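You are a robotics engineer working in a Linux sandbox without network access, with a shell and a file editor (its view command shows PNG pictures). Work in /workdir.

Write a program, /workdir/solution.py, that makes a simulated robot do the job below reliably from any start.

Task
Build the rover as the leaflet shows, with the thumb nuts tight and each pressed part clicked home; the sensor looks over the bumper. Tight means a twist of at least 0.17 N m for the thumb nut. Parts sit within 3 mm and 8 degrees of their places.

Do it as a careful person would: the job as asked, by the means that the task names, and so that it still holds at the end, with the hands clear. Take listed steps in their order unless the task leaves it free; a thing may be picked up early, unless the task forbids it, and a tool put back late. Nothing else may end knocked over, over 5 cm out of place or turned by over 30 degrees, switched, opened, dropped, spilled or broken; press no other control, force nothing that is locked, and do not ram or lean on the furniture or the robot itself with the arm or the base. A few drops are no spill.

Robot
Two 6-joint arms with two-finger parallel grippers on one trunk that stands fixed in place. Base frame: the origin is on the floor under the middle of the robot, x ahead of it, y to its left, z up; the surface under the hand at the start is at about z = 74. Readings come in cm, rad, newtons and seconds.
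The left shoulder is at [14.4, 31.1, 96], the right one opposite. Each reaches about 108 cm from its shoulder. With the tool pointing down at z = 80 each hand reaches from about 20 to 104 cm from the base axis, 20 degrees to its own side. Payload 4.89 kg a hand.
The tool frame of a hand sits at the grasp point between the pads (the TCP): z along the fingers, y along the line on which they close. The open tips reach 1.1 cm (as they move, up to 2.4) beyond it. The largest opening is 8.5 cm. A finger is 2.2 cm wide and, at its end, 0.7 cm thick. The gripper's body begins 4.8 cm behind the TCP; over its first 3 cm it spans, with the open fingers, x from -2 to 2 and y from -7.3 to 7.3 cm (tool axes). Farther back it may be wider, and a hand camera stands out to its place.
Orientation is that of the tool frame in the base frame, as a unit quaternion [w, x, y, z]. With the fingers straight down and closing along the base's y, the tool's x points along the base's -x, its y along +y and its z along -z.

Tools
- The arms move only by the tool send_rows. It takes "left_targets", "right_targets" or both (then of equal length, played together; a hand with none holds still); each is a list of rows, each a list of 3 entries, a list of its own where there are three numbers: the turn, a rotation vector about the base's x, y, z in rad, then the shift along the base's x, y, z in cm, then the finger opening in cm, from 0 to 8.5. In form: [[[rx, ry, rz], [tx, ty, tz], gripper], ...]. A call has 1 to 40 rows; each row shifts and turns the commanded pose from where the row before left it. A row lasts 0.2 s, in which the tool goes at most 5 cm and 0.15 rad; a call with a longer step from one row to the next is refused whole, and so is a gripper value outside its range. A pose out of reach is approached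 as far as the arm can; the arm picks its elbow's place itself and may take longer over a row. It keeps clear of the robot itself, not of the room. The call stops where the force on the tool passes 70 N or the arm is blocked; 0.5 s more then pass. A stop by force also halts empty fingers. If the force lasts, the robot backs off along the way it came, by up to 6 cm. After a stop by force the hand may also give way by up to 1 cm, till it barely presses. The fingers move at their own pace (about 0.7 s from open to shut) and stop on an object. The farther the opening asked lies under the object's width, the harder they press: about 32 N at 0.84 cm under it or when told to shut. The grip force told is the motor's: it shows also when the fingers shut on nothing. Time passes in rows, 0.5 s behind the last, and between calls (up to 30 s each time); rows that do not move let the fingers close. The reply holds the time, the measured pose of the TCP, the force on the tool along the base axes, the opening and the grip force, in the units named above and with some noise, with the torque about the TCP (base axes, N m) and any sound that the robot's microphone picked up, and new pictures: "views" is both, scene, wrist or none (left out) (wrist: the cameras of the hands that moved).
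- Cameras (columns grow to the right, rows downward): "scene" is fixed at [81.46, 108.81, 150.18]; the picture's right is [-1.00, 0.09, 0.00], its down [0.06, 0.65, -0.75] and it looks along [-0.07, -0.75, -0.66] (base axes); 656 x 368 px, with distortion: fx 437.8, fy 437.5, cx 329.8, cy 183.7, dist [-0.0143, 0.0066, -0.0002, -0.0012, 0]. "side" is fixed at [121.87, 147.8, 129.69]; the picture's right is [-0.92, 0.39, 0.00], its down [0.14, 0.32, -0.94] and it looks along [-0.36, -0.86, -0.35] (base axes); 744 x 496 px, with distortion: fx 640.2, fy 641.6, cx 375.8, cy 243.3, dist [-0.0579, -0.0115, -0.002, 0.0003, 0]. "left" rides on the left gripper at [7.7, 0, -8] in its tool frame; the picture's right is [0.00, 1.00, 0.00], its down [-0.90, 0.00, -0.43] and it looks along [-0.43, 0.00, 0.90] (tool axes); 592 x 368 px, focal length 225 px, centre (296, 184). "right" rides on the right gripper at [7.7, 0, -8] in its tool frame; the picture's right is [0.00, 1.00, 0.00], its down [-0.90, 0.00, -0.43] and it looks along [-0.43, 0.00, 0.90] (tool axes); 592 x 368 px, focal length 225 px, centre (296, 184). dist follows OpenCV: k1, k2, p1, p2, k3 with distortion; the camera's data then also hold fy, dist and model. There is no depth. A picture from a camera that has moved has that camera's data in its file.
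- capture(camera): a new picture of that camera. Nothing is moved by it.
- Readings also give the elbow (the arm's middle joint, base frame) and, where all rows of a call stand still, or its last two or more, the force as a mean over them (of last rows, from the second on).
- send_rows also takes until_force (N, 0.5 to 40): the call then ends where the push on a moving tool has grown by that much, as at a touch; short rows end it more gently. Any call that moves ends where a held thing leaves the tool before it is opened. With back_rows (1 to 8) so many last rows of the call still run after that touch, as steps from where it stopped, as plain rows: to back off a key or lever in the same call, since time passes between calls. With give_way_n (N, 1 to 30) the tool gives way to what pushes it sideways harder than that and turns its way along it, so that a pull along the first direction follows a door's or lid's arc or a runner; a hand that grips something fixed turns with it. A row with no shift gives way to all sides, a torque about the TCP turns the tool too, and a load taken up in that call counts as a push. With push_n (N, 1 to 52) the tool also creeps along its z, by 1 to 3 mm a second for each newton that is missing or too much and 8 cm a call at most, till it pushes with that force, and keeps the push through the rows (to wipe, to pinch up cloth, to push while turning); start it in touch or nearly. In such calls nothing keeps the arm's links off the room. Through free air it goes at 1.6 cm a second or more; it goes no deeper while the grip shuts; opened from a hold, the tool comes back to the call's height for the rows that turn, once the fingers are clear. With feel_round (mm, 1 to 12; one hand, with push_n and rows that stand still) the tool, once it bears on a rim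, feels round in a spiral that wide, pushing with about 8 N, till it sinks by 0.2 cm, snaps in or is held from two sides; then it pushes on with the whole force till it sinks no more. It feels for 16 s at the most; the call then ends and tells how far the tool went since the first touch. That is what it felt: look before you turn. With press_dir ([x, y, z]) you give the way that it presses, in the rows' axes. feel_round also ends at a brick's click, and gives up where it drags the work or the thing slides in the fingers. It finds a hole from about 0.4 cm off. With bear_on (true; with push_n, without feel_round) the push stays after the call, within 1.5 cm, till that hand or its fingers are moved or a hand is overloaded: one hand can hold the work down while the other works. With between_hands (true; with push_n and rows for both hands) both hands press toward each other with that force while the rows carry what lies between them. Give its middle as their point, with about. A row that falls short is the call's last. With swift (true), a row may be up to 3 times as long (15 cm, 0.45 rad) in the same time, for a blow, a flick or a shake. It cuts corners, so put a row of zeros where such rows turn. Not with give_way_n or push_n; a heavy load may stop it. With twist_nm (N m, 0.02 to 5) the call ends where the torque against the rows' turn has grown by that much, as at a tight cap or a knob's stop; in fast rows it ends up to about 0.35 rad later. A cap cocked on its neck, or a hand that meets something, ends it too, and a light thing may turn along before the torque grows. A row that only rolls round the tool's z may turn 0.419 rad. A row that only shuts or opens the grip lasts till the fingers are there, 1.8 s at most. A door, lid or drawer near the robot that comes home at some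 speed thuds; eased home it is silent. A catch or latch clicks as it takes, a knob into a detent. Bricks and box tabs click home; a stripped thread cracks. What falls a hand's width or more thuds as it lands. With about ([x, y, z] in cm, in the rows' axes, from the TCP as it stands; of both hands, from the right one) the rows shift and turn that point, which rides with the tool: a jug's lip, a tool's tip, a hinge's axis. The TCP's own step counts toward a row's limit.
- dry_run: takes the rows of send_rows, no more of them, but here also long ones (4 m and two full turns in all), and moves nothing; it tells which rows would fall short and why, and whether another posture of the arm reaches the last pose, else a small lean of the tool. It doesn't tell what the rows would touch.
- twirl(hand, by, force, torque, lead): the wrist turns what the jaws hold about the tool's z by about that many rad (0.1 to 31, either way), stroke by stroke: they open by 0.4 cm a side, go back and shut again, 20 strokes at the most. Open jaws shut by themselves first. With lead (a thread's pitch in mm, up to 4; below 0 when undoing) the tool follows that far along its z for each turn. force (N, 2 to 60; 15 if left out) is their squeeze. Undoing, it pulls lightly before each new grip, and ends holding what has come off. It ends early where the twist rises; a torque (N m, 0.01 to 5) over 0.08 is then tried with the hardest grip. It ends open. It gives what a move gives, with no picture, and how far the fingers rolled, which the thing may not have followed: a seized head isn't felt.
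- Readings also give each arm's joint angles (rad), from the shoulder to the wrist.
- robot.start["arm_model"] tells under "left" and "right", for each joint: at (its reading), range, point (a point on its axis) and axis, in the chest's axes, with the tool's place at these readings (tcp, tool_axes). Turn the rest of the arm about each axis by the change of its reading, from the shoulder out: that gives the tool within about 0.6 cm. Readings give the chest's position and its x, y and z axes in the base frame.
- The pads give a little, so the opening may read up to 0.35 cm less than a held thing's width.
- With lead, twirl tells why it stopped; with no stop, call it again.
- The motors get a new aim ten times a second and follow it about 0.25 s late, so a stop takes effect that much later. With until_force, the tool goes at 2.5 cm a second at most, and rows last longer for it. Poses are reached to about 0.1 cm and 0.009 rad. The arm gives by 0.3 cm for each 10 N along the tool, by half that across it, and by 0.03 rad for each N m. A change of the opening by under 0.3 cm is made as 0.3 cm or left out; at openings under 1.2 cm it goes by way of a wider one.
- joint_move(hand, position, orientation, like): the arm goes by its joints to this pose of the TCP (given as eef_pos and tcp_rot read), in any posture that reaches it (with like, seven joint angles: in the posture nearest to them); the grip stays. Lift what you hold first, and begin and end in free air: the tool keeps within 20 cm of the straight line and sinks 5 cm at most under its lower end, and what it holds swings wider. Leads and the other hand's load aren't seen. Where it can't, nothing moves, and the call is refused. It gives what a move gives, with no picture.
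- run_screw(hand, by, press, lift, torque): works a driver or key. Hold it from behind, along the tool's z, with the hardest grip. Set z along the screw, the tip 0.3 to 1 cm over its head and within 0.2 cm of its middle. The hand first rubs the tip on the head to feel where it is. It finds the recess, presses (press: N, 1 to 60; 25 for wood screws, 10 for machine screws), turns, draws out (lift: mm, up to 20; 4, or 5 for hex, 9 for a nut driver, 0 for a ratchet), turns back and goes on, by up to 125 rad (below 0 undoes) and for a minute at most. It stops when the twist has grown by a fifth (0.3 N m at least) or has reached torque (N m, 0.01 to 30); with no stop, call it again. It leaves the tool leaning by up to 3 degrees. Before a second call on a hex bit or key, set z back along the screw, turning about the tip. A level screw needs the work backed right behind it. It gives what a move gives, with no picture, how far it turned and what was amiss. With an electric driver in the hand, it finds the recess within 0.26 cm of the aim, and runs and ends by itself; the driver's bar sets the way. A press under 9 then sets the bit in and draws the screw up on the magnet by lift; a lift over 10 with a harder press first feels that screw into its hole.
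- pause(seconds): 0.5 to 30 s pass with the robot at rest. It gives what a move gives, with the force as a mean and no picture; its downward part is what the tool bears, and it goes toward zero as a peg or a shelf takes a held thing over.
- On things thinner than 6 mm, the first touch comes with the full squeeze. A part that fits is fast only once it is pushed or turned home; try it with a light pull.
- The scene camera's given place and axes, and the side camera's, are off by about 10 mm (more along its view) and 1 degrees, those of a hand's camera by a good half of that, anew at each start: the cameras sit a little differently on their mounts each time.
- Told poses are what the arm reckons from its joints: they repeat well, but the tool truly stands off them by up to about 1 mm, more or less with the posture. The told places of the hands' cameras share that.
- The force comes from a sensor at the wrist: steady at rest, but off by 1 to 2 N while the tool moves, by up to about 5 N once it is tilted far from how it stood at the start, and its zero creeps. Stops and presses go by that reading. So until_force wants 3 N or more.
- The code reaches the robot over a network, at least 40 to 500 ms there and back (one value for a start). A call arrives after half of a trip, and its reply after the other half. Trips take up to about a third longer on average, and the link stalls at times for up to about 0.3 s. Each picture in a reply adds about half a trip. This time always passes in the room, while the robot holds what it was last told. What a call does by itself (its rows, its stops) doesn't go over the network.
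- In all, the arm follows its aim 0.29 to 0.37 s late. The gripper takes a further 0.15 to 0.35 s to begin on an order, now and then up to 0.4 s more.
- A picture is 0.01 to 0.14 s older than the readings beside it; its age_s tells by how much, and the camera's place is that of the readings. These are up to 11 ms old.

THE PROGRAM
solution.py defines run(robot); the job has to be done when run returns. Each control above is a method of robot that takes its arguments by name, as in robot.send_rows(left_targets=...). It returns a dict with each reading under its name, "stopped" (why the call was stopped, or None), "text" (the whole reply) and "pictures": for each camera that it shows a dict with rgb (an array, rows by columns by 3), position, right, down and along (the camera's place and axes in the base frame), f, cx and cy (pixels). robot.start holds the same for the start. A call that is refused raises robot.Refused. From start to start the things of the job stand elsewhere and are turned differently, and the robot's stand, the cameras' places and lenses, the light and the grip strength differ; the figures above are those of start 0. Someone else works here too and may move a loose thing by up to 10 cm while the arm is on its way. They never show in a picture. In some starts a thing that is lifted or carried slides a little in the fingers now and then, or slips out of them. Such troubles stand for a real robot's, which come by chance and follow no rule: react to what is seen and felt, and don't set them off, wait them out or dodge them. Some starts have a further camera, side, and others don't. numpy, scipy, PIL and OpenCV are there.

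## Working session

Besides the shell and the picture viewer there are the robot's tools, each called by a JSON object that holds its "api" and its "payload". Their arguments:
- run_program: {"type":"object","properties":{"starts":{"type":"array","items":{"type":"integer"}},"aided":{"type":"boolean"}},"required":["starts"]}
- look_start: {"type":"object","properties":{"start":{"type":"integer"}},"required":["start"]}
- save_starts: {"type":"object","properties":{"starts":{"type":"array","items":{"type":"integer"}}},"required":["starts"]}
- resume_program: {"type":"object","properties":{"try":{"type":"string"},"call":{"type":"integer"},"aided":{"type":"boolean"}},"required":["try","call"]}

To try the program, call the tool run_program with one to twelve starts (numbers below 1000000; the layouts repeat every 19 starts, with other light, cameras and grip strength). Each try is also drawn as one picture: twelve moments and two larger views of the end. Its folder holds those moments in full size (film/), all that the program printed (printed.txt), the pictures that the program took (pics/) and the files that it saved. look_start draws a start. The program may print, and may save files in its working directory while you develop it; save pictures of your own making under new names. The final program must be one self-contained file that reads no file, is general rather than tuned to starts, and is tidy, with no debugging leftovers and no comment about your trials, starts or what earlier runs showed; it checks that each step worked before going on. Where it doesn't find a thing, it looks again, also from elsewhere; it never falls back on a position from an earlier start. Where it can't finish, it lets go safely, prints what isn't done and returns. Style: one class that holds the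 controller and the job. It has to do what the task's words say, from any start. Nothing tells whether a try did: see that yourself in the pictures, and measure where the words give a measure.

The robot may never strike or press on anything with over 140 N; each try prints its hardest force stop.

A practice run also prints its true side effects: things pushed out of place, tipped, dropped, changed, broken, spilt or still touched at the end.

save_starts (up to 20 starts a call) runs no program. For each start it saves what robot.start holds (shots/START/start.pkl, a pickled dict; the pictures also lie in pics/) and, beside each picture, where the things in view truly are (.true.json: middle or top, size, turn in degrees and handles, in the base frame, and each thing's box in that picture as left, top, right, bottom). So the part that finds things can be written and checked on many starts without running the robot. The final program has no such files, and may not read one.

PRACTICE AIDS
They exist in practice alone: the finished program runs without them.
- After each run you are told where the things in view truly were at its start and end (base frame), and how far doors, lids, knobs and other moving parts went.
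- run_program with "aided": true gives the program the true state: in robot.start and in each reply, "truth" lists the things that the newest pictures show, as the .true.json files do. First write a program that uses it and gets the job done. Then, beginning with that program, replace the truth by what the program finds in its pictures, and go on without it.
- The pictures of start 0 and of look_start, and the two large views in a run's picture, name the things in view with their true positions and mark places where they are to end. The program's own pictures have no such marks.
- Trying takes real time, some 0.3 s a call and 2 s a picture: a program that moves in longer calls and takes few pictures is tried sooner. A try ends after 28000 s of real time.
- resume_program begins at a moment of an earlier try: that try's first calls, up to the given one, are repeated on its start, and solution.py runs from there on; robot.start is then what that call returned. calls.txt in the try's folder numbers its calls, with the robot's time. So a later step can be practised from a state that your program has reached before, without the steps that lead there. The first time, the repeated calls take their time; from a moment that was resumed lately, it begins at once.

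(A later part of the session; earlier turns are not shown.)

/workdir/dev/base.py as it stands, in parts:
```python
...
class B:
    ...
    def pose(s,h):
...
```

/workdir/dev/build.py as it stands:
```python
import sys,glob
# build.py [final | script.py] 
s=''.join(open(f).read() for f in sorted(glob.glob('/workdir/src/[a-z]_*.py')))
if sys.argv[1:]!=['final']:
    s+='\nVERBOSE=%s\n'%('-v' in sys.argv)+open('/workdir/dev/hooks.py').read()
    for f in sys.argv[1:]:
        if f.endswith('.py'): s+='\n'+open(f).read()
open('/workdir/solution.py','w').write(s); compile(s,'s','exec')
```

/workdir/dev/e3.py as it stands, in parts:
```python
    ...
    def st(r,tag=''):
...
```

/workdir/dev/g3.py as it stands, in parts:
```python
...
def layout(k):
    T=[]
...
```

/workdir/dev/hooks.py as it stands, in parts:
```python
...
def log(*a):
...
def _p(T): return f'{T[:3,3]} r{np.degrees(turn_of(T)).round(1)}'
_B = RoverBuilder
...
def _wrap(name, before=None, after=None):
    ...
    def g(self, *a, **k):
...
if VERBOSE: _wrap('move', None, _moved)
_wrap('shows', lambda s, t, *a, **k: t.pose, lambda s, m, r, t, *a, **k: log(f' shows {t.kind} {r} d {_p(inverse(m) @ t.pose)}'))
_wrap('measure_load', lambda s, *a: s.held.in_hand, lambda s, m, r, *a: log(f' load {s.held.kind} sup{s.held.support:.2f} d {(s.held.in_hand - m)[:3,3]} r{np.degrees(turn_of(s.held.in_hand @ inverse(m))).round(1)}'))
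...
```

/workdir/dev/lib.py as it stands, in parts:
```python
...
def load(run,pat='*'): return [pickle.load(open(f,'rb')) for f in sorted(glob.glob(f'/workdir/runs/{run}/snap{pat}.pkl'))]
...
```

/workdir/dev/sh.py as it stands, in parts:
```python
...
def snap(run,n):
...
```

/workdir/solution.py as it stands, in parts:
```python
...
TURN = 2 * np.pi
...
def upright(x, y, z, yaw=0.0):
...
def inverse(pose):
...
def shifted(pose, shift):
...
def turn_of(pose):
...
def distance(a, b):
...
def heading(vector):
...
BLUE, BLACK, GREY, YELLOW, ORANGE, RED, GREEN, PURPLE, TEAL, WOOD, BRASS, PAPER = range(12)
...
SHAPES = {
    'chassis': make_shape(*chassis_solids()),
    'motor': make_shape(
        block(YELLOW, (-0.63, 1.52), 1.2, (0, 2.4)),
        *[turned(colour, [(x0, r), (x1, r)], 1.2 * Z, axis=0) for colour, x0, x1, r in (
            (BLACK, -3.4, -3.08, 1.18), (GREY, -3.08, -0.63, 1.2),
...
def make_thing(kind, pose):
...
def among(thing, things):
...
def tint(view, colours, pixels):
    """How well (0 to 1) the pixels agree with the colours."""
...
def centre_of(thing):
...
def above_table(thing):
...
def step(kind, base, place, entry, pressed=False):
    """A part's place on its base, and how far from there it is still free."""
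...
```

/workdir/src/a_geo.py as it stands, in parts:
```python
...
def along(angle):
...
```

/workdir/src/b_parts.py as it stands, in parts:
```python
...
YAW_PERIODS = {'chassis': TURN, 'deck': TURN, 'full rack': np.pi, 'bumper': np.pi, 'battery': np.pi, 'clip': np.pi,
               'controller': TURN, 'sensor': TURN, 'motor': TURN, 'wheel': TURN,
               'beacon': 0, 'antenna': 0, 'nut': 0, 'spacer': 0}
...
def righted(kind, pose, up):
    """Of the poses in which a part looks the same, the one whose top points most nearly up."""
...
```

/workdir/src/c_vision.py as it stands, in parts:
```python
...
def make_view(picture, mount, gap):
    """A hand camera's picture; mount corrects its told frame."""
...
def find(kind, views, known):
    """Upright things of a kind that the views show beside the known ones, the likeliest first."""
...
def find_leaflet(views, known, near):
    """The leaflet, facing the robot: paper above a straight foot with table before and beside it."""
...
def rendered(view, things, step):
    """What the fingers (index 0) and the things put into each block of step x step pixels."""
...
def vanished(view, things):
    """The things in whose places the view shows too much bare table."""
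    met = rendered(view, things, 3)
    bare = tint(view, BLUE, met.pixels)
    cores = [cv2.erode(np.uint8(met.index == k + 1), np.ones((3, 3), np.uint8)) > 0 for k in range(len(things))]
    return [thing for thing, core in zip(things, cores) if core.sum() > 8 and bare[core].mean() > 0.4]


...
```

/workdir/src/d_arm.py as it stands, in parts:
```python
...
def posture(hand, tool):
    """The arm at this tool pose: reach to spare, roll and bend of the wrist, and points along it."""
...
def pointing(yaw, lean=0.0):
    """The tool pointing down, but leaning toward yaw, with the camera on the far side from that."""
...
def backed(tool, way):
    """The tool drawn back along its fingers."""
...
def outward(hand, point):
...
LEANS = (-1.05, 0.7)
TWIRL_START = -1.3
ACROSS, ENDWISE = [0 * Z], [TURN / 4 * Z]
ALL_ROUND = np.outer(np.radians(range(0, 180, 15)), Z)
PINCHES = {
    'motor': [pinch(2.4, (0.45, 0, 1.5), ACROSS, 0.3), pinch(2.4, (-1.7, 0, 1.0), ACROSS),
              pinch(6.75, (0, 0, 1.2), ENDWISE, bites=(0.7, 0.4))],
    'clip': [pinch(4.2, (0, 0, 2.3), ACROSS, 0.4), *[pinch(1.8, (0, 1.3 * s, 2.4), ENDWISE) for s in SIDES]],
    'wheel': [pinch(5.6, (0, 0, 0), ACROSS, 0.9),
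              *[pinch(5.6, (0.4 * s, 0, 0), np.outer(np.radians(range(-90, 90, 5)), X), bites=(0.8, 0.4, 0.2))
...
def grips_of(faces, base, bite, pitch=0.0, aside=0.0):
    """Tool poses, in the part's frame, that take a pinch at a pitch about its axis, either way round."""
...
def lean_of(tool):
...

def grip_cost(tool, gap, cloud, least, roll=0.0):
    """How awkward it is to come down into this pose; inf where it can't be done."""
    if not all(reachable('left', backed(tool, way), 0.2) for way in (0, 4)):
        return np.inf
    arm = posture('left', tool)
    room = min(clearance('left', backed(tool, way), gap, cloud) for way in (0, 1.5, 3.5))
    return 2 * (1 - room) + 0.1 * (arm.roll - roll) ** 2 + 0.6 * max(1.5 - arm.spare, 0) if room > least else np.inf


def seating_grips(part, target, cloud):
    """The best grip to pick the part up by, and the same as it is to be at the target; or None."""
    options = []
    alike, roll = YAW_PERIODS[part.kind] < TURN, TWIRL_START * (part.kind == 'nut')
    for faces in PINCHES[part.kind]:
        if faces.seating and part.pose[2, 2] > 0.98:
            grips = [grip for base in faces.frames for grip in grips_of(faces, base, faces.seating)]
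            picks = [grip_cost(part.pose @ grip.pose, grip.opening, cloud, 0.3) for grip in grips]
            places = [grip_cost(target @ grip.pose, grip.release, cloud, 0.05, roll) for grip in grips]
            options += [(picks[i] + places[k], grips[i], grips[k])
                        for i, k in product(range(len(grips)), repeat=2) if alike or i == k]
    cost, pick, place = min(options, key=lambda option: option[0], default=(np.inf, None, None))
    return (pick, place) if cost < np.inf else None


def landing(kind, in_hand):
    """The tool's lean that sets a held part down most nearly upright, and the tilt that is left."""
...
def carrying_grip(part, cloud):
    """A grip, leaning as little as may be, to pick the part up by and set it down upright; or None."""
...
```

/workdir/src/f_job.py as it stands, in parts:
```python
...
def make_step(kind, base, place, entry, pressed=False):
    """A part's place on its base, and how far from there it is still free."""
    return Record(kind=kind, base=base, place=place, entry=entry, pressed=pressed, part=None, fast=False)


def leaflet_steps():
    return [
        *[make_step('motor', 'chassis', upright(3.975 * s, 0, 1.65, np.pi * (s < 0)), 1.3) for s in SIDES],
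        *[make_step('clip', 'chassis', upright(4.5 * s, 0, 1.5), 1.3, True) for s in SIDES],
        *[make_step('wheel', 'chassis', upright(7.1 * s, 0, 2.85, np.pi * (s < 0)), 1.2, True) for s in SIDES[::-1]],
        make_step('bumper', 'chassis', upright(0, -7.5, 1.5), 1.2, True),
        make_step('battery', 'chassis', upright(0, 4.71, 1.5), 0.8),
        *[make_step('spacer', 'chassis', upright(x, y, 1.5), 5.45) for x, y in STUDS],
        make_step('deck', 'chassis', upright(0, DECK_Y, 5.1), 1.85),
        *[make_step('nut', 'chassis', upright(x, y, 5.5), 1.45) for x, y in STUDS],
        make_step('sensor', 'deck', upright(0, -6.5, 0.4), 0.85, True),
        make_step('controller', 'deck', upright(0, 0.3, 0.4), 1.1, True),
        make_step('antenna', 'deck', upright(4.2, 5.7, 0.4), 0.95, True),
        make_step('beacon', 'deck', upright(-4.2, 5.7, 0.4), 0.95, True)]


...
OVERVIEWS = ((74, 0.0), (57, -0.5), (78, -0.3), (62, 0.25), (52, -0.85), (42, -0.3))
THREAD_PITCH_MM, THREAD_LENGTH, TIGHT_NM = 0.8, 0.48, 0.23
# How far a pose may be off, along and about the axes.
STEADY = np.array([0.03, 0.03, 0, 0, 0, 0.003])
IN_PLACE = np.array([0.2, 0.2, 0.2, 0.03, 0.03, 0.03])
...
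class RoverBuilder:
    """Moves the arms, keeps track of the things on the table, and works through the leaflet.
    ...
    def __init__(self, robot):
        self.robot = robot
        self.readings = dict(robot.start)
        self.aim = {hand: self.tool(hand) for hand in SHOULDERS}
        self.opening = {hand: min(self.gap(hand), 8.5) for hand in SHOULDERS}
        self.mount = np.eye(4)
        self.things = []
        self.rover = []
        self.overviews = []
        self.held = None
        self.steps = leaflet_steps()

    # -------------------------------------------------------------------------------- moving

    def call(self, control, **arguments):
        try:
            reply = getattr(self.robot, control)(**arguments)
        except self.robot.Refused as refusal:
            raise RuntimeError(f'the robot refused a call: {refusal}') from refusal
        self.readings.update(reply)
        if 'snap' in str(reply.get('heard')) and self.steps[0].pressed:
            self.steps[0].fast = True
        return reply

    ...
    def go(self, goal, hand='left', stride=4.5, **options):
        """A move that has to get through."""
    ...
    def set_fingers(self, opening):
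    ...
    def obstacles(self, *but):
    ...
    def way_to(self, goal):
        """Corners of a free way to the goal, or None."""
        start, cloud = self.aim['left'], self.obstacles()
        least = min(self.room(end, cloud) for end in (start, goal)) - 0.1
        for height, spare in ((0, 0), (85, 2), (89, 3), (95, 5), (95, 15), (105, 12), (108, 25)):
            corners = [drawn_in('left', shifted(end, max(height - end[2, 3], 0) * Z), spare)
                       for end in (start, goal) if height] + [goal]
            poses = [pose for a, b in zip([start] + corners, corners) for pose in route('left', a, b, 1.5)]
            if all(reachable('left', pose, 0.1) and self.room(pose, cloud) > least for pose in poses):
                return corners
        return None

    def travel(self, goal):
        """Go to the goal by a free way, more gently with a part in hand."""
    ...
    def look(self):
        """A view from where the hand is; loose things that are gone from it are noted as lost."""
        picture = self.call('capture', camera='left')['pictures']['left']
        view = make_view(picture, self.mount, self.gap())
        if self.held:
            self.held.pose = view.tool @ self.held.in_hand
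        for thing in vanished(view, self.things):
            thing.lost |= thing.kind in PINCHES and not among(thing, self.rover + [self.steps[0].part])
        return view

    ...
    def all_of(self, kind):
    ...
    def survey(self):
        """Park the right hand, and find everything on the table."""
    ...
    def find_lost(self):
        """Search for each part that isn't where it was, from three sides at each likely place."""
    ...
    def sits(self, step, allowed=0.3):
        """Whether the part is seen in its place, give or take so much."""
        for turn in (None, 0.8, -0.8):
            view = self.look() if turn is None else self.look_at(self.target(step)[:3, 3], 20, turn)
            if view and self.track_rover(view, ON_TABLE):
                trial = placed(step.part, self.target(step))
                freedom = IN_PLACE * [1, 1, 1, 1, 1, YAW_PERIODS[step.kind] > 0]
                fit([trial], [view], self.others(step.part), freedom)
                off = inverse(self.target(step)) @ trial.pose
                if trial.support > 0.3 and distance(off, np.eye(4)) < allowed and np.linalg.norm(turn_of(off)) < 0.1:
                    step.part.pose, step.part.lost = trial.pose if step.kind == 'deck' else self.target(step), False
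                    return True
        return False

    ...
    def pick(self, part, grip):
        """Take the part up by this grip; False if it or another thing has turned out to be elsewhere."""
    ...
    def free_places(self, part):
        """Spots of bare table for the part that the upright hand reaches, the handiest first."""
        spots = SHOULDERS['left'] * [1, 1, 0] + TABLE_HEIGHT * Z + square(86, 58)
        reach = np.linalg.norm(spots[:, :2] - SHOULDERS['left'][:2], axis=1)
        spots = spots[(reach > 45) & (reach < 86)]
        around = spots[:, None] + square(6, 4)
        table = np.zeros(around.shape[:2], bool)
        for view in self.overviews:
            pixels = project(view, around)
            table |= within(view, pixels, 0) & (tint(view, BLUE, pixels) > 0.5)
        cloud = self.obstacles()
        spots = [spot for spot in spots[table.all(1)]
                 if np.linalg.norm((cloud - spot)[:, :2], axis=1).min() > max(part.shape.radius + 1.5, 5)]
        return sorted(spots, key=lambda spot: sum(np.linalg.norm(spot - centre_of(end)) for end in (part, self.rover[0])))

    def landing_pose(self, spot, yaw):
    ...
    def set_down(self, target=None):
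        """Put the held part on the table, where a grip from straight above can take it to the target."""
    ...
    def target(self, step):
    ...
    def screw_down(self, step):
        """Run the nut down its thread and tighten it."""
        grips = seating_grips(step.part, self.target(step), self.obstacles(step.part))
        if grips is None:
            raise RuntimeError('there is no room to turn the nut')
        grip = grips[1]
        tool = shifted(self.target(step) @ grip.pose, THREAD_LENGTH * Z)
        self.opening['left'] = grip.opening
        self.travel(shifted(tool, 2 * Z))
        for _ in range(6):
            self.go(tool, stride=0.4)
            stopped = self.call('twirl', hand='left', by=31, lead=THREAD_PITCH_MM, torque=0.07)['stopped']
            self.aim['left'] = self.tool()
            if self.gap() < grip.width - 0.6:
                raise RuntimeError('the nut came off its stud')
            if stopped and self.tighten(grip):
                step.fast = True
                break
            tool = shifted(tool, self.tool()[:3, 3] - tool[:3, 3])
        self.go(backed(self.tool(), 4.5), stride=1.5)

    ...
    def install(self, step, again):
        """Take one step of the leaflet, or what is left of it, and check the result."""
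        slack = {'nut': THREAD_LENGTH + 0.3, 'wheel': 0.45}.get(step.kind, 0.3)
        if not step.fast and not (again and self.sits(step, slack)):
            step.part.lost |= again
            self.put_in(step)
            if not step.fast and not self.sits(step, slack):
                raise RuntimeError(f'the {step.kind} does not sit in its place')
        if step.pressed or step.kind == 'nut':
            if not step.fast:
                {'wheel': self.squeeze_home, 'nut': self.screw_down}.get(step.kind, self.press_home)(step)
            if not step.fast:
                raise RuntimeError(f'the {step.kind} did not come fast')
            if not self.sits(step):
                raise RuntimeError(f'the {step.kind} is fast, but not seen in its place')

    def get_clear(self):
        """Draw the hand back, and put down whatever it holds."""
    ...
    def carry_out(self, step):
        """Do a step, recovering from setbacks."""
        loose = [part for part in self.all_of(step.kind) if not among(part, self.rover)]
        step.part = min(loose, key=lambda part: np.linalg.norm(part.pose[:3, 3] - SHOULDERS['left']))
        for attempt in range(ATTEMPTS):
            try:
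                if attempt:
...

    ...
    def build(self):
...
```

```bash
cd /workdir; python3 - <<'E'
p='src/f_job.py'; s=open(p).read()
s=s.replace("part=None, fast=False)","part=None, fast=False)")
s=s.replace('''        make_step('antenna', 'deck', upright(4.2, 5.7, 0.4), 0.95, True),
        make_step('beacon', 'deck', upright(-4.2, 5.7, 0.4), 0.95, True)]''','''        make_step('beacon', 'deck', upright(-4.2, 5.7, 0.4), 0.95, True),
        make_step('antenna', 'deck', upright(4.2, 5.7, 0.4), 0.95, True)]''')
s=s.replace('''        self.steps = leaflet_steps()
''','''        self.steps = leaflet_steps()
        self.step = self.steps[0]
''')
s=s.replace('''and self.steps[0].pressed:
            self.steps[0].fast = True''','''and self.step.pressed:
            self.step.fast = True''')
s=s.replace("self.rover + [self.steps[0].part]","self.rover + [self.step.part]")
s=s.replace('''        loose = [part for part in self.all_of(step.kind) if not among(part, self.rover)]
''','''        self.step = step
        loose = [part for part in self.all_of(step.kind) if not among(part, self.rover)]
''')
s=s.replace('''        for height, spare in ((0, 0), (85, 2), (89, 3), (95, 5), (95, 15), (105, 12), (108, 25)):
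''','''        for height, spare in DETOURS[2:] if any(thing.lost for thing in self.things) else DETOURS:
''')
s=s.replace('''THREAD_PITCH_MM, THREAD_LENGTH, TIGHT_NM = 0.8, 0.48, 0.23
''','''# Heights at which the hand may travel (0 for straight on), and the reach that it then keeps to spare.
DETOURS = ((0, 0), (85, 2), (89, 3), (95, 5), (95, 15), (105, 12), (108, 25))
THREAD_PITCH_MM, THREAD_LENGTH, TIGHT_NM, FIRST_ROLL = 0.8, 0.48, 0.23, -1.3
''')
s=s.replace('''        grips = seating_grips(step.part, self.target(step), self.obstacles(step.part))
        if grips is None:
            raise RuntimeError('there is no room to turn the nut')
        grip = grips[1]
        tool = shifted(self.target(step) @ grip.pose, THREAD_LENGTH * Z)
''','''        faces, nut = PINCHES['nut'][0], shifted(self.target(step), THREAD_LENGTH * Z)
        grip = min((grip for base in faces.frames for grip in grips_of(faces, base, faces.seating)),
                   key=lambda grip: abs(posture('left', nut @ grip.pose).roll - FIRST_ROLL))
        tool = nut @ grip.pose
''')
s=s.replace('''        if not step.fast and not (again and self.sits(step, slack)):
''','''        nearby = again and distance(step.part.pose, self.target(step)) < 12
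        if not step.fast and not (nearby and self.sits(step, slack)):
''')
open(p,'w').write(s)
p='src/d_arm.py'; s=open(p).read()
s=s.replace("TWIRL_START = -1.3\n","")
s=s.replace("    alike, roll = YAW_PERIODS[part.kind] < TURN, TWIRL_START * (part.kind == 'nut')\n","    alike = YAW_PERIODS[part.kind] < TURN\n")
s=s.replace("cloud, 0.05, roll)","cloud, 0.05)").replace("def grip_cost(tool, gap, cloud, least, roll=0.0):","def grip_cost(tool, gap, cloud, least):").replace("0.1 * (arm.roll - roll) ** 2","0.1 * arm.roll ** 2")
open(p,'w').write(s)

p='dev/hooks.py'; s=open(p).read()
a=s.index("_wrap('shows'")
s=s[:a]+'''_FIT = {}
_fit0 = fit
def fit(things, *a, **k):
    before = things[0].pose; _fit0(things, *a, **k); _FIT.update(sup=things[0].support, d=inverse(before) @ things[0].pose)
def _f(): return f"sup{_FIT['sup']:.2f} d {_p(_FIT['d'])}"
_wrap('shows', None, lambda s, m, r, t, *a, **k: log(f' shows {t.kind} {r} {_f()}'))
_wrap('measure_load', lambda s, *a: s.held.in_hand, lambda s, m, r, *a: log(f' load {s.held.kind} sup{s.held.support:.2f} d {(s.held.in_hand - m)[:3,3]} r{np.degrees(turn_of(s.held.in_hand @ inverse(m))).round(1)}'))
_wrap('track_rover', None, lambda s, m, r, *a, **k: log(f' track {r} {_f()}', k or ''))
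_TW = []
_wrap('twist', None, lambda s, m, r: _TW.append(r))
_wrap('tighten', lambda s, *a: _TW.clear(), lambda s, m, r, *a: log(f' TIGHTEN {r} {np.array(_TW) - _TW[0]} grip{s.readings["left_grip_force"]}'))
_print = print
def print(*a, **k):
    _print(*a, **k)
    if 'file' not in k: log(' PRINT', *a)
_wrap('pick', lambda s, p, g: log(f' pick {p.kind} at {p.pose[:3,3]} up{p.pose[2,2]:.2f} w{g.width} lean{np.degrees(lean_of(p.pose @ g.pose)):.0f} spare{posture("left", p.pose @ g.pose).spare:.1f} roll{posture("left", p.pose @ g.pose).roll:.1f}'))
_wrap('find_lost', lambda s: [log(f' LOST {t.kind} {t.pose[:3,3]}') for t in s.things if t.lost])
_fs0 = find_stray
def find_stray(kind, views, known, near):
    r = _fs0(kind, views, known, near); log(f' STRAY {kind} near {near} views{len(views)}', r and f'{centre_of(r)} up{r.pose[2,2]:.2f} low{above_table(r):.2f} like{r.likeness:.2f}'); return r
_wrap('sits', None, lambda s, m, r, st, *a: log(f' SITS {st.kind} {r} {_f()} fast {st.fast}'))
_wrap('press_home', lambda s, *a: log(' FINGERTIPS'))
def _surveyed(s, *a):
    log('mount', _p(s.mount))
    for t in s.things: log(f'   {t.kind} {t.pose[:3,3]} {np.degrees(heading(t.pose[:3,0])):.0f} like{getattr(t,"likeness",0):.2f} sup{getattr(t,"support",0):.2f}')
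_wrap('survey', None, _surveyed)
def _save(s, tag):
    d = {k: v for k, v in vars(s).items() if k not in ('robot', 'readings', 'survey')}
    d['overviews'] = [Record(**{k: v for k, v in vars(o).items() if k not in ('rgb', 'opponent', 'depth')}) for o in d['overviews']]
    _pk.dump((d, _N['call']), open(f'state_{tag}.pkl', 'wb')); log(f"== {tag} after call {_N['call']} cpu {_time.process_time():.0f} wall {_time.time() - _T0:.0f}")
_wrap('carry_out', lambda s, st: _save(s, f'{19 - len(s.steps):02d}_{st.kind}'))
_wrap('build', None, lambda s, m, r: _save(s, 'end'))
def restore(robot, path):
    b = _B(robot); d, n = _pk.load(open(_glob.glob('/workdir/runs/' + path)[0], 'rb')); _N['call'] = n
    steps = b.steps; vars(b).update(d); b.steps = steps[-len(d['steps']):]
    for t in b.things: t.shape = SHAPES[t.kind]
    b.survey = lambda: None
    return b
'''
open(p,'w').write(s)
E
python3 dev/build.py final; awk 'length>120{print FILENAME": "FNR}' src/*.py; python3 -m pyflakes solution.py 2>&1 | head
cat > /tmp/t1.py <<'E'
import sys; sys.path.insert(0,'/workdir/dev')
from sh import *
def ortho(T):
    u,_,v=np.linalg.svd(T[:3,:3]); T=T.copy(); T[:3,:3]=u@v; return T
# vanished
for run in ('018_start20','018_start21'):
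    for f in sorted(glob.glob(f'/workdir/runs/{run}/s0*.pkl')):
        n=int(f[-8:-4])
        if n>330: break
        v,ts,h=snap(run,n); t0=time.time()
        met=rendered(v,ts,3); bare=tint(v,BLUE,met.pixels)
        out=[]
        for k,t in enumerate(ts):
            core=cv2.erode(np.uint8(met.index==k+1),np.ones((3,3),np.uint8))>0
            if core.sum()>8 and bare[core].mean()>.2: out.append(f'{t.kind} {core.sum()} {bare[core].mean():.2f}')
        if out: print(run,n,out,round(time.time()-t0,2))
vs=[snap('017',k) for k in (386,388,390)]
ts=[make_thing(t.kind,ortho(t.pose)) for t in vs[0][1]]
nut=min([t for t in ts if t.kind=='nut'],key=lambda t:np.linalg.norm(t.pose[:2,3]-(66,18)))
t0=time.time(); r=find_stray('nut',[v[0] for v in vs],[t for t in ts if t is not nut],np.array([66.3,18,75])); print(centre_of(r),r.pose[2,2],r.likeness,time.time()-t0)
E
python3 /tmp/t1.py; cat dev/e3.py | head -40
```

```text
src/f_job.py: 351
python3.13: No module named pyflakes
018_start20 190 ['bumper 462 0.56'] 0.03
018_start21 18 ['motor 211 0.24'] 0.04
018_start21 271 ['controller 506 0.33'] 0.05
018_start21 319 ['controller 260 0.21'] 0.03
[60.189 15.153 76.663] 0.9999999999999998 0.8333322667420451 5.04181981086731
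def run(robot):
    b=B(robot)
    def st(r,tag=''):
        print(tag,'t',r['t'],r['left_eef_pos'],r['left_tcp_rot'],'F',r['left_contact_force'],'gap',r['left_finger_gap'],r['left_grip_force'],r['stopped'])
    def rows(rs,**k):
        r=b.call('send_rows',left_targets=rs,**k); return r
    Z=[0,0,0]
    b.go('right',[40,-40,108])
    b.go('left',[72,42,90],down(0))
    for i in range(3): st(b.call('pause',seconds=0.5),'pause')
    for i in range(3): st(rows([[Z,Z,8.5]]),'zero')
    for d in (0.02,0.02,0.05,0.05,-0.05,-0.05,0.1,-0.1,0.5,-0.5):
        st(rows([[Z,[d,0,0],8.5]]),f'dx {d}'); st(b.call('pause',seconds=0.5),'   pause')
    for d in (0.002,0.005,-0.005,0.02):
        st(rows([[[0,0,d],Z,8.5]]+[[Z,Z,8.5]]*3),f'rz {d}')
    for g in (8.5,7,6,5,4,3,2,1,0):
        b.go('left',[72,42,77.5],down(0),g=g)
        st(rows([[Z,Z,g]]*3),'pre')
        b.snap('left',f'gap{g}')
        r=rows([[Z,[0,0,-0.1],g]]*35,until_force=4); st(r,f'touch {g}')
        if g in(8.5,): print(r['text'])
        st(b.call('pause',seconds=1),'   pause')
        st(rows([[Z,Z,g]]*3),'   zero')
        for k in range(2): st(rows([[Z,[0,0,-0.15],g]]+[[Z,Z,g]]*4),'   more')
        b.go('left',[72,42,78],down(0),g=g)
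    b.go('left',[60,42,100],down(0))
    b.go('left',[55,15,100],down(0),g=8.5)
    t=np.array([53,15,105.])
    for az,gs in((90,(8.5,)),(10,(8.5,4,0))):
        p,R=viewpose(t,24,90,50,0.1); print(p,ik('right',p,R))
        b.go('right',p,R)
        for g in gs:
            b.go('left',[55,15,100],down(np.radians(90-az if az!=10 else -90)),g=g); rows([[Z,Z,g]]*4)
            b.snap('right',f'hand{az}_{g}')
```

```bash
cd /workdir; sed -i 's/bare\[core\].mean() > 0.4\]/bare[core].mean() > 0.45]/' src/c_vision.py; cat > /tmp/t2.py <<'E'
import sys,os; sys.path.insert(0,'/workdir/dev'); os.environ['PARTS']='a b c d f'
from sh import *
from collections import defaultdict
def ortho(T):
    u,_,v=np.linalg.svd(T[:3,:3]); T=T.copy(); T[:3,:3]=u@v; return T
res=defaultdict(list)
for run in ('018_start20','018_start21','017_start0'):
    states=sorted(glob.glob(f'/workdir/runs/{run}/state_[0-9]*.pkl'))
    for f in states:
        d,n=pickle.load(open(f,'rb')); k=int(os.path.basename(f)[6:8]); steps=leaflet_steps()
        try: v,_,_=snap(run,n)
        except Exception: continue
        ts=[make_thing(t.kind,ortho(t.pose)) for t in d['things']]
        for j,tag in ((k-1,'present'),(k,'absent'),(k+1,'absent')):
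            if j<0 or (steps[j].kind=='nut' and k<12) or steps[j].base!='chassis': continue
            tg=ts[0].pose@steps[j].place; t=make_thing(steps[j].kind,tg)
            fit([t],[v],[o for o in ts if distance(o.pose,tg)>.5],IN_PLACE*[1,1,1,1,1,YAW_PERIODS[t.kind]>0])
            res[t.kind,tag].append((round(float(t.support),2),round(distance(t.pose,tg),2)))
for k in sorted(res): print(k,res[k])
# leaflet
for run in ['006_start0','018_start20','018_start21']:
    fs=sorted(glob.glob(f'/workdir/runs/{run}/s0*.pkl'))[:2]; vs=[snap(run,int(f[-8:-4]))[0] for f in fs]
    ch=find('chassis',vs,[])[0]; L=find_leaflet(vs,[ch],ch.pose[:3,3]); print(run,L.pose[:3,3],round(L.support,2))
for k in range(1,13):
    S=load(f'005_start{k}'); 
    if k==1: print(S[0].keys())
    vs=[make_view(p,np.eye(4),8.5) for p in S[:2]]
    ch=find('chassis',vs,[])[0]; L=find_leaflet(vs,[ch],ch.pose[:3,3]); print(k,L.pose[:3,3],round(L.support,2))
E
python3 /tmp/t2.py
```

```text
('battery', 'absent') [(0.05, 0.35), (0.04, 0.15), (0.05, 0.44), (0.04, 0.12), (0.03, 0.14), (0.04, 0.05)]
('battery', 'present') [(0.67, 0.11), (0.71, 0.19), (0.68, 0.08)]
('bumper', 'absent') [(0.1, 0.22), (0.1, 0.12), (0.1, 0.13), (0.1, 0.07), (0.11, 0.19), (0.1, 0.11)]
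('bumper', 'present') [(0.72, 0.06), (0.81, 0.03), (0.73, 0.06)]
('clip', 'absent') [(0.06, 0.24), (0.09, 0.42), (0.06, 0.25), (0.06, 0.19), (0.06, 0.21), (0.07, 0.36), (0.08, 0.26), (0.07, 0.24)]
('clip', 'present') [(0.65, 0.12), (0.71, 0.08), (0.74, 0.06), (0.6, 0.06)]
('deck', 'absent') [(0.04, 0.16), (0.05, 0.18), (0.05, 0.15), (0.07, 0.08), (0.05, 0.17), (0.07, 0.22)]
('deck', 'present') [(0.67, 0.03), (0.68, 0.02), (0.65, 0.09)]
('motor', 'absent') [(0.0, 0.0), (0.0, 0.0), (0.1, 0.37), (0.0, 0.0), (0.0, 0.0), (0.09, 0.35)]
('motor', 'present') [(0.6, 0.15), (0.62, 0.05), (0.7, 0.09), (0.71, 0.06)]
('nut', 'absent') [(0.01, 0.08), (0.05, 0.24), (0.01, 0.19), (0.06, 0.36), (0.04, 0.15), (0.01, 0.11), (0.02, 0.21), (0.04, 0.25), (0.02, 0.08), (0.0, 0.0), (0.04, 0.44)]
('nut', 'present') [(0.59, 0.02), (0.42, 0.09), (0.39, 0.02)]
('spacer', 'absent') [(0.0, 0.0), (0.09, 0.17), (0.09, 0.07), (0.08, 0.09), (0.0, 0.0), (0.0, 0.01), (0.0, 0.0), (0.1, 0.12), (0.1, 0.16), (0.09, 0.09), (0.0, 0.0), (0.0, 0.0), (0.0, 0.0), (0.09, 0.1), (0.1, 0.03), (0.04, 0.23), (0.0, 0.0), (0.0, 0.0)]
('spacer', 'present') [(0.55, 0.08), (0.59, 0.1), (0.62, 0.08), (0.57, 0.08), (0.57, 0.09), (0.62, 0.06), (0.53, 0.1), (0.55, 0.07), (0.56, 0.07)]
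('wheel', 'absent') [(0.03, 0.32), (0.07, 0.31), (0.0, 0.02), (0.0, 0.01), (0.03, 0.36), (0.02, 0.13), (0.01, 0.05), (0.0, 0.02), (0.01, 0.05)]
('wheel', 'present') [(0.53, 0.12), (0.6, 0.09), (0.53, 0.11), (0.56, 0.13), (0.47, 0.14), (0.58, 0.12)]
006_start0 [99.493 27.345 74.   ] 0.9
018_start20 [102.518  14.077  74.   ] 0.81
018_start21 [99.339 17.417 74.   ] 0.85
dict_keys(['position', 'right', 'down', 'along', 'f', 'cx', 'cy', 'age_s', 'rgb', 'truth', 'pose_left', 'pose_right', 'last'])
1 [102.287  13.777  74.   ] 0.86
2 [99.217 16.922 74.   ] 0.85
3 [84.385 18.043 74.   ] 0.59
4 [105.674  22.966  74.   ] 0.8
5 [97.867 16.061 74.   ] 0.77
6 [104.416  23.525  74.   ] 0.83
7 [83.653  9.44  74.   ] 0.77
8 [104.487  21.08   74.   ] 0.7
9 [87.169 11.48  74.   ] 0.78
10 [100.491  12.9    74.   ] 0.8
11 [99.769 19.442 74.   ] 0.72
12 [102.769  17.22   74.   ] 0.89
```

```bash
cd /workdir; python3 - <<'E'
p='src/f_job.py'; s=open(p).read()
s=s.replace("if trial.support > 0.3 and distance(off","if trial.support > 0.25 and distance(off")
s=s.replace('''        return sorted(spots, key=lambda spot: sum(np.linalg.norm(spot - centre_of(end)) for end in (part, self.rover[0])))
''','''        ends = np.array([centre_of(part), centre_of(self.rover[0])])
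        return sorted(spots, key=lambda spot: np.linalg.norm(ends - spot, axis=1).sum())
''')
open(p,'w').write(s)
E
cd dev; python3 -c "
from g3 import *
for k in range(19): print(k,[t.pose[:2,3].round(1) for t in layout(k) if t.kind=='chassis'],end='; ')"; cd ..
cat > dev/drop.py <<'E'
def drop_test(b, kinds):
    for kind, forced in kinds:
        part = min(b.all_of(kind), key=lambda t: t.pose[0, 3]); b.step = Record(part=part, pressed=False)
        _save(b, f'drop_{kind}{int(forced)}')
        try:
            for _ in range(3):
                b.find_lost()
                if b.pick(part, carrying_grip(part, b.obstacles(part))): break
            cloud = b.obstacles()
            spots = [s for s in b.free_places(part) if np.linalg.norm(s[:2] - (6, 42)) < 78]
            spot = max(spots, key=lambda s: min(np.linalg.norm((cloud - s)[:, :2], axis=1).min(), 13) - 0.02 * np.linalg.norm(s[:2] - (62, 8)))
            out = outward('left', spot)
            if forced:
                part.in_hand = righted(kind, part.in_hand, -Z)
                l0 = landing(kind, part.in_hand)[0]
                tool = shifted(pointing(out + 2.4, -1.1 if l0 > -.3 else .6), spot + 5 * Z)
                b.travel(tool); b.held = None; b.set_fingers(8.5); b.go(backed(tool, 5))
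            else:
                tool = shifted(pointing(out, landing(kind, part.in_hand)[0]), spot + 9 * Z); d = along(out)
                b.travel(shifted(tool, -12 * d)); b.held = None
                b.call('send_rows', left_targets=[[[0, 0, 0], (2.5 * d).tolist(), float(b.opening['left'] if k < 2 else 8.5)] for k in range(7)])
                b.opening['left'] = 8.5; b.aim['left'] = b.tool()
            part.pose, part.lost = b.tool() @ part.in_hand, True
            log(' DROPPED', kind, 'spot', spot)
            for _ in range(4):
                b.find_lost()
                if part.pose[2, 2] > 0.98: break
                g = carrying_grip(part, b.obstacles(part))
                if g is None: raise RuntimeError('no grip')
                if b.pick(part, g): b.set_down(); part.lost = True
            log(' RESULT', kind, part.pose[:3, 3], part.pose[2, 2].round(2))
        except RuntimeError as e:
            print(kind, 'trouble', e)
            try: b.get_clear()
            except RuntimeError as e: print('again', e)
            part.lost = False
def run(robot):
    b = RoverBuilder(robot); b.survey(); b.survey = lambda: None
    for where, kinds in DROPS:
        if np.linalg.norm(b.things[0].pose[:2, 3] - where) < 0.5:
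            return drop_test(b, kinds)
    b.build()
E
```

```text
0 [array([82.4, 34.2])]; 1 [array([83.3, 30.9])]; 2 [array([84.9, 32. ])]; 3 [array([81.3, 32.7])]; 4 [array([82.8, 27.9])]; 5 [array([81.6, 33. ])]; 6 [array([82.9, 30.9])]; 7 [array([80.5, 27.1])]; 8 [array([85.4, 32.3])]; 9 [array([82.9, 27.4])]; 10 [array([80.7, 32.6])]; 11 [array([85.3, 29.5])]; 12 [array([79.5, 32.1])]; 13 [array([82.7, 27.9])]; 14 [array([85.6, 30.3])]; 15 [array([82.4, 28.1])]; 16 [array([85.3, 29.9])]; 17 [array([86.5, 28.6])]; 18 [array([81.6, 26.1])]; 
```

```bash
cd /workdir; cat > /tmp/d.py <<'E'
DROPS=[((80.5,27.1),[('spacer',0),('antenna',0),('beacon',0),('sensor',0),('clip',0),('nut',0),('motor',0),('wheel',0)]),
       ((81.6,26.1),[('beacon',1),('sensor',1),('clip',1),('controller',1),('nut',1),('motor',1),('battery',1),('bumper',1)])]
E
python3 dev/build.py dev/drop.py /tmp/d.py
```

```text
(no output)
```

{"api": "run_program", "payload": {"starts": [19,24,28,35,26,37]}}

```text
start 19: the program ran to its end; ended at 468 s after 259 calls; force stops 0; side effects: none; picture: runs/019_start19/film.png
truly, at the start (base frame, cm): rover chassis middle [82.7, 34.1, 77.4], turned -110.0 degrees; gear motor middle [94.0, 44.2, 75.2], turned 45.0 degrees; gear motor middle [100.0, 42.1, 75.2], turned 25.0 degrees; rover battery middle [105.6, 60.3, 75.1], turned -142.0 degrees; spacer middle [70.2, 27.2, 75.8], turned -119.0 degrees; spacer middle [63.1, 30.2, 75.8], turned -102.0 degrees; spacer middle [65.8, 19.4, 75.8], turned -105.0 degrees; rover deck middle [73.5, 9.7, 76.3], turned -152.0 degrees; motor clip middle [93.7, 54.7, 75.5], turned -135.0 degrees; rover wheel middle [112.0, 52.5, 77.6], turned -57.0 degrees; motor clip middle [88.6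, 49.9, 75.5], turned -134.0 degrees; rover wheel middle [107.2, 49.8, 77.6], turned -57.0 degrees; bumper middle [84.8, 55.6, 75.1], turned -143.0 degrees; thumb nut middle [50.5, 19.6, 74.6], turned -167.0 degrees; thumb nut middle [52.9, 10.6, 74.6], turned -155.0 degrees; thumb nut middle [44.8, 14.6, 74.6], turned -106.0 degrees
truly, at the end (base frame, cm): rover chassis middle [81.0, 31.5, 77.4], turned -110.0 degrees; gear motor middle [88.9, 40.6, 75.2], turned 0.0 degrees; gear motor middle [100.0, 42.1, 75.2], turned 25.0 degrees; rover battery middle [105.6, 60.3, 75.1], turned -142.0 degrees; spacer middle [70.2, 27.2, 75.8], turned -119.0 degrees; spacer middle [63.1, 30.2, 75.8], turned -102.0 degrees; spacer middle [65.8, 19.4, 75.8], turned -105.0 degrees; rover deck middle [73.5, 9.7, 76.3], turned -152.0 degrees; motor clip middle [93.7, 54.7, 75.5], turned -135.0 degrees; rover wheel middle [112.0, 52.5, 77.6], turned -57.0 degrees; motor clip middle [88.6, 49.9, 75.5], turned -134.0 degrees; rover wheel middle [107.2, 49.8, 77.6], turned -57.0 degrees; bumper middle [84.8, 55.6, 75.1], turned -143.0 degrees; thumb nut middle [50.5, 19.6, 74.6], turned -167.0 degrees; thumb nut middle [52.9, 10.6, 74.6], turned -155.0 degrees; thumb nut middle [44.8, 14.6, 74.6], turned -106.0 degrees
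Setback: the motor could not be lined up.
Setback: the motor could not be lined up.
Setback: the motor could not be lined up.
Setback: the motor could not be lined up.
Setback: the motor could not be lined up.
Stopped, as the motor could not be fitted. Not done: motor, motor, clip, clip, wheel, wheel, bumper, battery, spacer, spacer, spacer, deck, nut, nut, nut, sensor, controller, beacon, antenna.

start 24: the program ran to its end; ended at 593 s after 288 calls; force stops 0; side effects: none; picture: runs/019_start24/film.png
truly, at the start (base frame, cm): rover chassis middle [81.8, 32.7, 77.4], turned -139.0 degrees; gear motor middle [95.1, 27.9, 75.2], turned 35.0 degrees; gear motor middle [99.1, 36.5, 75.2], turned 58.0 degrees; rover battery middle [102.2, 58.8, 75.1], turned -111.0 degrees; spacer middle [63.5, 35.4, 75.8], turned -122.0 degrees; spacer middle [56.9, 27.8, 75.8], turned -103.0 degrees; spacer middle [60.3, 30.5, 75.8], turned -151.0 degrees; rover deck middle [70.6, 16.8, 76.3], turned -124.0 degrees; motor clip middle [92.7, 39.3, 75.5], turned -142.0 degrees; rover wheel middle [112.6, 56.3, 77.6], turned -38.0 degrees; motor clip middle [86.6, 43.3, 75.5], turned -99.0 degrees; rover wheel middle [108.8, 52.1, 77.6], turned -38.0 degrees; bumper middle [86.4, 53.0, 75.1], turned -121.0 degrees; thumb nut middle [52.9, 18.5, 74.6], turned -131.0 degrees; thumb nut middle [49.1, 14.7, 74.6], turned -140.0 degrees; thumb nut middle [41.9, 14.1, 74.6], turned -133.0 degrees
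truly, at the end (base frame, cm): rover chassis middle [81.2, 31.8, 77.4], turned -141.0 degrees; gear motor middle [85.9, 16.3, 75.2], turned 0.0 degrees; gear motor middle [99.1, 36.5, 75.2], turned 58.0 degrees; rover battery middle [102.2, 58.8, 75.1], turned -111.0 degrees; spacer middle [63.5, 35.4, 75.8], turned -122.0 degrees; spacer middle [56.9, 27.8, 75.8], turned -103.0 degrees; spacer middle [60.3, 30.5, 75.8], turned -151.0 degrees; rover deck middle [70.6, 16.8, 76.3], turned -124.0 degrees; motor clip middle [92.7, 39.3, 75.5], turned -142.0 degrees; rover wheel middle [112.6, 56.3, 77.6], turned -38.0 degrees; motor clip middle [86.6, 43.3, 75.5], turned -99.0 degrees; rover wheel middle [108.8, 52.1, 77.6], turned -38.0 degrees; bumper middle [86.4, 53.0, 75.1], turned -121.0 degrees; thumb nut middle [52.9, 18.5, 74.6], turned -131.0 degrees; thumb nut middle [49.1, 14.7, 74.6], turned -140.0 degrees; thumb nut middle [41.9, 14.1, 74.6], turned -133.0 degrees
Setback: the motor could not be lined up.
Setback: the motor could not be lined up.
Setback: the motor could not be lined up.
Setback: the motor could not be lined up.
Setback: the motor could not be lined up.
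Stopped, as the motor could not be fitted. Not done: motor, motor, clip, clip, wheel, wheel, bumper, battery, spacer, spacer, spacer, deck, nut, nut, nut, sensor, controller, beacon, antenna.

start 28: the program ran to its end; ended at 466 s after 275 calls; force stops 0; side effects: none; picture: runs/019_start28/film.png
truly, at the start (base frame, cm): rover chassis middle [83.1, 27.1, 77.4], turned -153.0 degrees; gear motor middle [97.7, 32.4, 75.2], turned 19.0 degrees; gear motor middle [102.4, 42.5, 75.2], turned 59.0 degrees; rover battery middle [100.8, 59.2, 75.1], turned -160.0 degrees; spacer middle [64.8, 32.0, 75.8], turned -155.0 degrees; spacer middle [62.7, 24.0, 75.8], turned -118.0 degrees; spacer middle [54.9, 24.7, 75.8], turned -125.0 degrees; rover deck middle [69.0, 14.1, 76.3], turned -126.0 degrees; motor clip middle [94.9, 48.0, 75.5], turned -122.0 degrees; rover wheel middle [112.4, 55.2, 77.6], turned -32.0 degrees; motor clip middle [87.4, 49.9, 75.5], turned -138.0 degrees; rover wheel middle [109.1, 50.6, 77.6], turned -32.0 degrees; bumper middle [84.0, 55.3, 75.1], turned -126.0 degrees; thumb nut middle [51.3, 18.5, 74.6], turned -157.0 degrees; thumb nut middle [57.4, 18.9, 74.6], turned -145.0 degrees; thumb nut middle [43.4, 7.9, 74.6], turned -154.0 degrees
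truly, at the end (base frame, cm): rover chassis middle [82.0, 26.0, 77.4], turned -156.0 degrees; gear motor middle [77.0, 40.4, 75.2], turned 0.0 degrees; gear motor middle [102.4, 42.5, 75.2], turned 59.0 degrees; rover battery middle [100.8, 59.2, 75.1], turned -160.0 degrees; spacer middle [64.8, 32.0, 75.8], turned -155.0 degrees; spacer middle [62.7, 24.0, 75.8], turned -118.0 degrees; spacer middle [54.9, 24.7, 75.8], turned -125.0 degrees; rover deck middle [69.0, 14.1, 76.3], turned -126.0 degrees; motor clip middle [94.9, 48.0, 75.5], turned -122.0 degrees; rover wheel middle [112.4, 55.2, 77.6], turned -32.0 degrees; motor clip middle [87.4, 49.9, 75.5], turned -138.0 degrees; rover wheel middle [109.1, 50.6, 77.6], turned -32.0 degrees; bumper middle [84.0, 55.3, 75.1], turned -126.0 degrees; thumb nut middle [51.3, 18.5, 74.6], turned -157.0 degrees; thumb nut middle [57.4, 18.9, 74.6], turned -145.0 degrees; thumb nut middle [43.4, 7.9, 74.6], turned -154.0 degrees
Setback: the motor could not be lined up.
Setback: the motor could not be lined up.
Setback: the motor could not be lined up.
Setback: the motor could not be lined up.
Setback: the motor could not be lined up.
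Stopped, as the motor could not be fitted. Not done: motor, motor, clip, clip, wheel, wheel, bumper, battery, spacer, spacer, spacer, deck, nut, nut, nut, sensor, controller, beacon, antenna.

start 35: the program ran to its end; ended at 489 s after 259 calls; force stops 0; side effects: none; picture: runs/019_start35/film.png
truly, at the start (base frame, cm): rover chassis middle [85.6, 29.7, 77.4], turned -121.0 degrees; gear motor middle [96.6, 42.9, 75.2], turned 57.0 degrees; gear motor middle [102.0, 35.5, 75.2], turned 48.0 degrees; rover battery middle [100.3, 59.8, 75.1], turned -99.0 degrees; spacer middle [65.0, 28.3, 75.8], turned -126.0 degrees; spacer middle [66.2, 36.2, 75.8], turned -148.0 degrees; spacer middle [55.7, 27.3, 75.8], turned -159.0 degrees; rover deck middle [70.7, 17.8, 76.3], turned -131.0 degrees; motor clip middle [95.4, 49.8, 75.5], turned -132.0 degrees; rover wheel middle [111.2, 56.1, 77.6], turned -19.0 degrees; motor clip middle [88.1, 43.3, 75.5], turned -158.0 degrees; rover wheel middle [109.0, 50.9, 77.6], turned -19.0 degrees; bumper middle [88.5, 55.6, 75.1], turned -136.0 degrees; thumb nut middle [50.1, 20.1, 74.6], turned -150.0 degrees; thumb nut middle [46.0, 15.2, 74.6], turned -118.0 degrees; thumb nut middle [42.7, 9.8, 74.6], turned -142.0 degrees
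truly, at the end (base frame, cm): rover chassis middle [83.6, 27.7, 77.4], turned -119.0 degrees; gear motor middle [85.9, 13.3, 75.2], turned 90.0 degrees; gear motor middle [102.0, 35.5, 75.2], turned 48.0 degrees; rover battery middle [100.3, 59.8, 75.1], turned -99.0 degrees; spacer middle [65.0, 28.3, 75.8], turned -126.0 degrees; spacer middle [66.2, 36.2, 75.8], turned -148.0 degrees; spacer middle [55.7, 27.3, 75.8], turned -159.0 degrees; rover deck middle [70.7, 17.8, 76.3], turned -131.0 degrees; motor clip middle [95.4, 49.8, 75.5], turned -132.0 degrees; rover wheel middle [111.2, 56.1, 77.6], turned -19.0 degrees; motor clip middle [88.1, 43.3, 75.5], turned -158.0 degrees; rover wheel middle [109.0, 50.9, 77.6], turned -19.0 degrees; bumper middle [88.5, 55.6, 75.1], turned -136.0 degrees; thumb nut middle [50.1, 20.1, 74.6], turned -150.0 degrees; thumb nut middle [46.0, 15.2, 74.6], turned -118.0 degrees; thumb nut middle [42.7, 9.8, 74.6], turned -142.0 degrees
Setback: the motor slipped out of the fingers.
Setback: the motor could not be lined up.
Setback: the motor slipped out of the fingers.
Setback: the motor could not be lined up.
Setback: the motor could not be lined up.
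Stopped, as the motor could not be fitted. Not done: motor, motor, clip, clip, wheel, wheel, bumper, battery, spacer, spacer, spacer, deck, nut, nut, nut, sensor, controller, beacon, antenna.

start 26: the program crashed; ended at 57 s after 22 calls; force stops 0; side effects: none; picture: runs/019_start26/film.png
truly, at the start (base frame, cm): rover chassis middle [80.8, 26.9, 77.4], turned -123.0 degrees; gear motor middle [96.7, 44.7, 75.2], turned 24.0 degrees; gear motor middle [100.0, 34.1, 75.2], turned 16.0 degrees; rover battery middle [96.1, 57.1, 75.1], turned -128.0 degrees; spacer middle [69.9, 39.0, 75.8], turned -129.0 degrees; spacer middle [63.2, 35.0, 75.8], turned -148.0 degrees; spacer middle [58.5, 28.4, 75.8], turned -133.0 degrees; rover deck middle [67.9, 14.7, 76.3], turned -143.0 degrees; motor clip middle [83.2, 46.9, 75.5], turned -128.0 degrees; rover wheel middle [110.7, 56.5, 77.6], turned -28.0 degrees; motor clip middle [75.0, 44.8, 75.5], turned -147.0 degrees; rover wheel middle [107.8, 51.7, 77.6], turned -28.0 degrees; bumper middle [88.9, 58.0, 75.1], turned -141.0 degrees; thumb nut middle [51.4, 20.2, 74.6], turned -107.0 degrees; thumb nut middle [47.6, 13.8, 74.6], turned -130.0 degrees; thumb nut middle [47.6, -0.7, 74.6], turned -101.0 degrees
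truly, at the end (base frame, cm): rover chassis middle [80.8, 26.9, 77.4], turned -123.0 degrees; gear motor middle [96.7, 44.7, 75.2], turned 24.0 degrees; gear motor middle [100.0, 34.1, 75.2], turned 16.0 degrees; rover battery middle [96.1, 57.1, 75.1], turned -128.0 degrees; spacer middle [69.9, 39.0, 75.8], turned -129.0 degrees; spacer middle [63.2, 35.0, 75.8], turned -148.0 degrees; spacer middle [58.5, 28.4, 75.8], turned -133.0 degrees; rover deck middle [67.9, 14.7, 76.3], turned -143.0 degrees; motor clip middle [83.2, 46.9, 75.5], turned -128.0 degrees; rover wheel middle [110.7, 56.5, 77.6], turned -28.0 degrees; motor clip middle [75.0, 44.8, 75.5], turned -147.0 degrees; rover wheel middle [107.8, 51.7, 77.6], turned -28.0 degrees; bumper middle [88.9, 58.0, 75.1], turned -141.0 degrees; thumb nut middle [51.4, 20.2, 74.6], turned -107.0 degrees; thumb nut middle [47.6, 13.8, 74.6], turned -130.0 degrees; thumb nut middle [47.6, -0.7, 74.6], turned -101.0 degrees
Traceback (most recent call last):
  File "solution.py", line 1753, in run
    b = RoverBuilder(robot); b.survey(); b.survey = lambda: None
                             ~~~~~~~~^^
  File "solution.py", line 1669, in g
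    r = f(self, *a, **k)
  File "solution.py", line 1232, in survey
    self.take_stock(kind, count, views)
    ~~~~~~~~~~~~~~~^^^^^^^^^^^^^^^^^^^^
  File "solution.py", line 1214, in take_stock
    raise RuntimeError(f'no {kind} was found')
RuntimeError: no clip was found

start 37: the program crashed; ended at 595 s after 252 calls; force stops 0; side effects: rover bumper is still touched; picture: runs/019_start37/film.png
truly, at the start (base frame, cm): rover chassis middle [81.9, 25.9, 77.4], turned -123.0 degrees; gear motor middle [94.6, 42.3, 75.2], turned 45.0 degrees; gear motor middle [101.8, 40.2, 75.2], turned 62.0 degrees; rover battery middle [98.9, 58.6, 75.1], turned -132.0 degrees; spacer middle [62.7, 34.9, 75.8], turned -109.0 degrees; spacer middle [60.7, 29.5, 75.8], turned -99.0 degrees; spacer middle [52.1, 24.5, 75.8], turned -147.0 degrees; rover deck middle [68.7, 17.8, 76.3], turned -135.0 degrees; motor clip middle [86.6, 40.2, 75.5], turned -150.0 degrees; rover wheel middle [107.6, 54.4, 77.6], turned -44.0 degrees; motor clip middle [92.6, 33.3, 75.5], turned -160.0 degrees; rover wheel middle [103.5, 50.6, 77.6], turned -44.0 degrees; bumper middle [94.1, 61.4, 75.1], turned -144.0 degrees; thumb nut middle [58.8, 14.9, 74.6], turned -158.0 degrees; thumb nut middle [50.9, 20.1, 74.6], turned -141.0 degrees; thumb nut middle [44.4, 14.2, 74.6], turned -157.0 degrees
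truly, at the end (base frame, cm): rover chassis middle [81.9, 25.9, 77.4], turned -123.0 degrees; gear motor middle [51.7, 9.9, 75.2], turned -11.0 degrees; gear motor middle [101.8, 40.2, 75.2], turned 62.0 degrees; rover battery middle [71.6, 2.0, 75.1], turned 39.0 degrees; spacer middle [62.7, 34.9, 75.8], turned -109.0 degrees; spacer middle [60.7, 29.5, 75.8], turned -99.0 degrees; spacer middle [52.1, 24.5, 75.8], turned -147.0 degrees; rover deck middle [68.7, 17.8, 76.3], turned -135.0 degrees; motor clip middle [77.3, 50.8, 74.9], turned -32.0 degrees; rover wheel middle [107.6, 54.4, 77.6], turned -44.0 degrees; motor clip middle [92.6, 33.3, 75.5], turned -160.0 degrees; rover wheel middle [103.5, 50.6, 77.6], turned -44.0 degrees; bumper middle [94.1, 61.4, 77.9], turned -144.0 degrees; thumb nut middle [58.8, 14.9, 74.6], turned -158.0 degrees; thumb nut middle [50.9, 20.1, 74.6], turned -141.0 degrees; thumb nut middle [58.5, 7.5, 74.6], turned 2.0 degrees
clip trouble the clip was not found again
Traceback (most recent call last):
  File "solution.py", line 1756, in run
    return drop_test(b, kinds)
  File "solution.py", line 1726, in drop_test
    spot = max(spots, key=lambda s: min(np.linalg.norm((cloud - s)[:, :2], axis=1).min(), 13) - 0.02 * np.linalg.norm(s[:2] - (62, 8)))
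ValueError: max() iterable argument is empty
```

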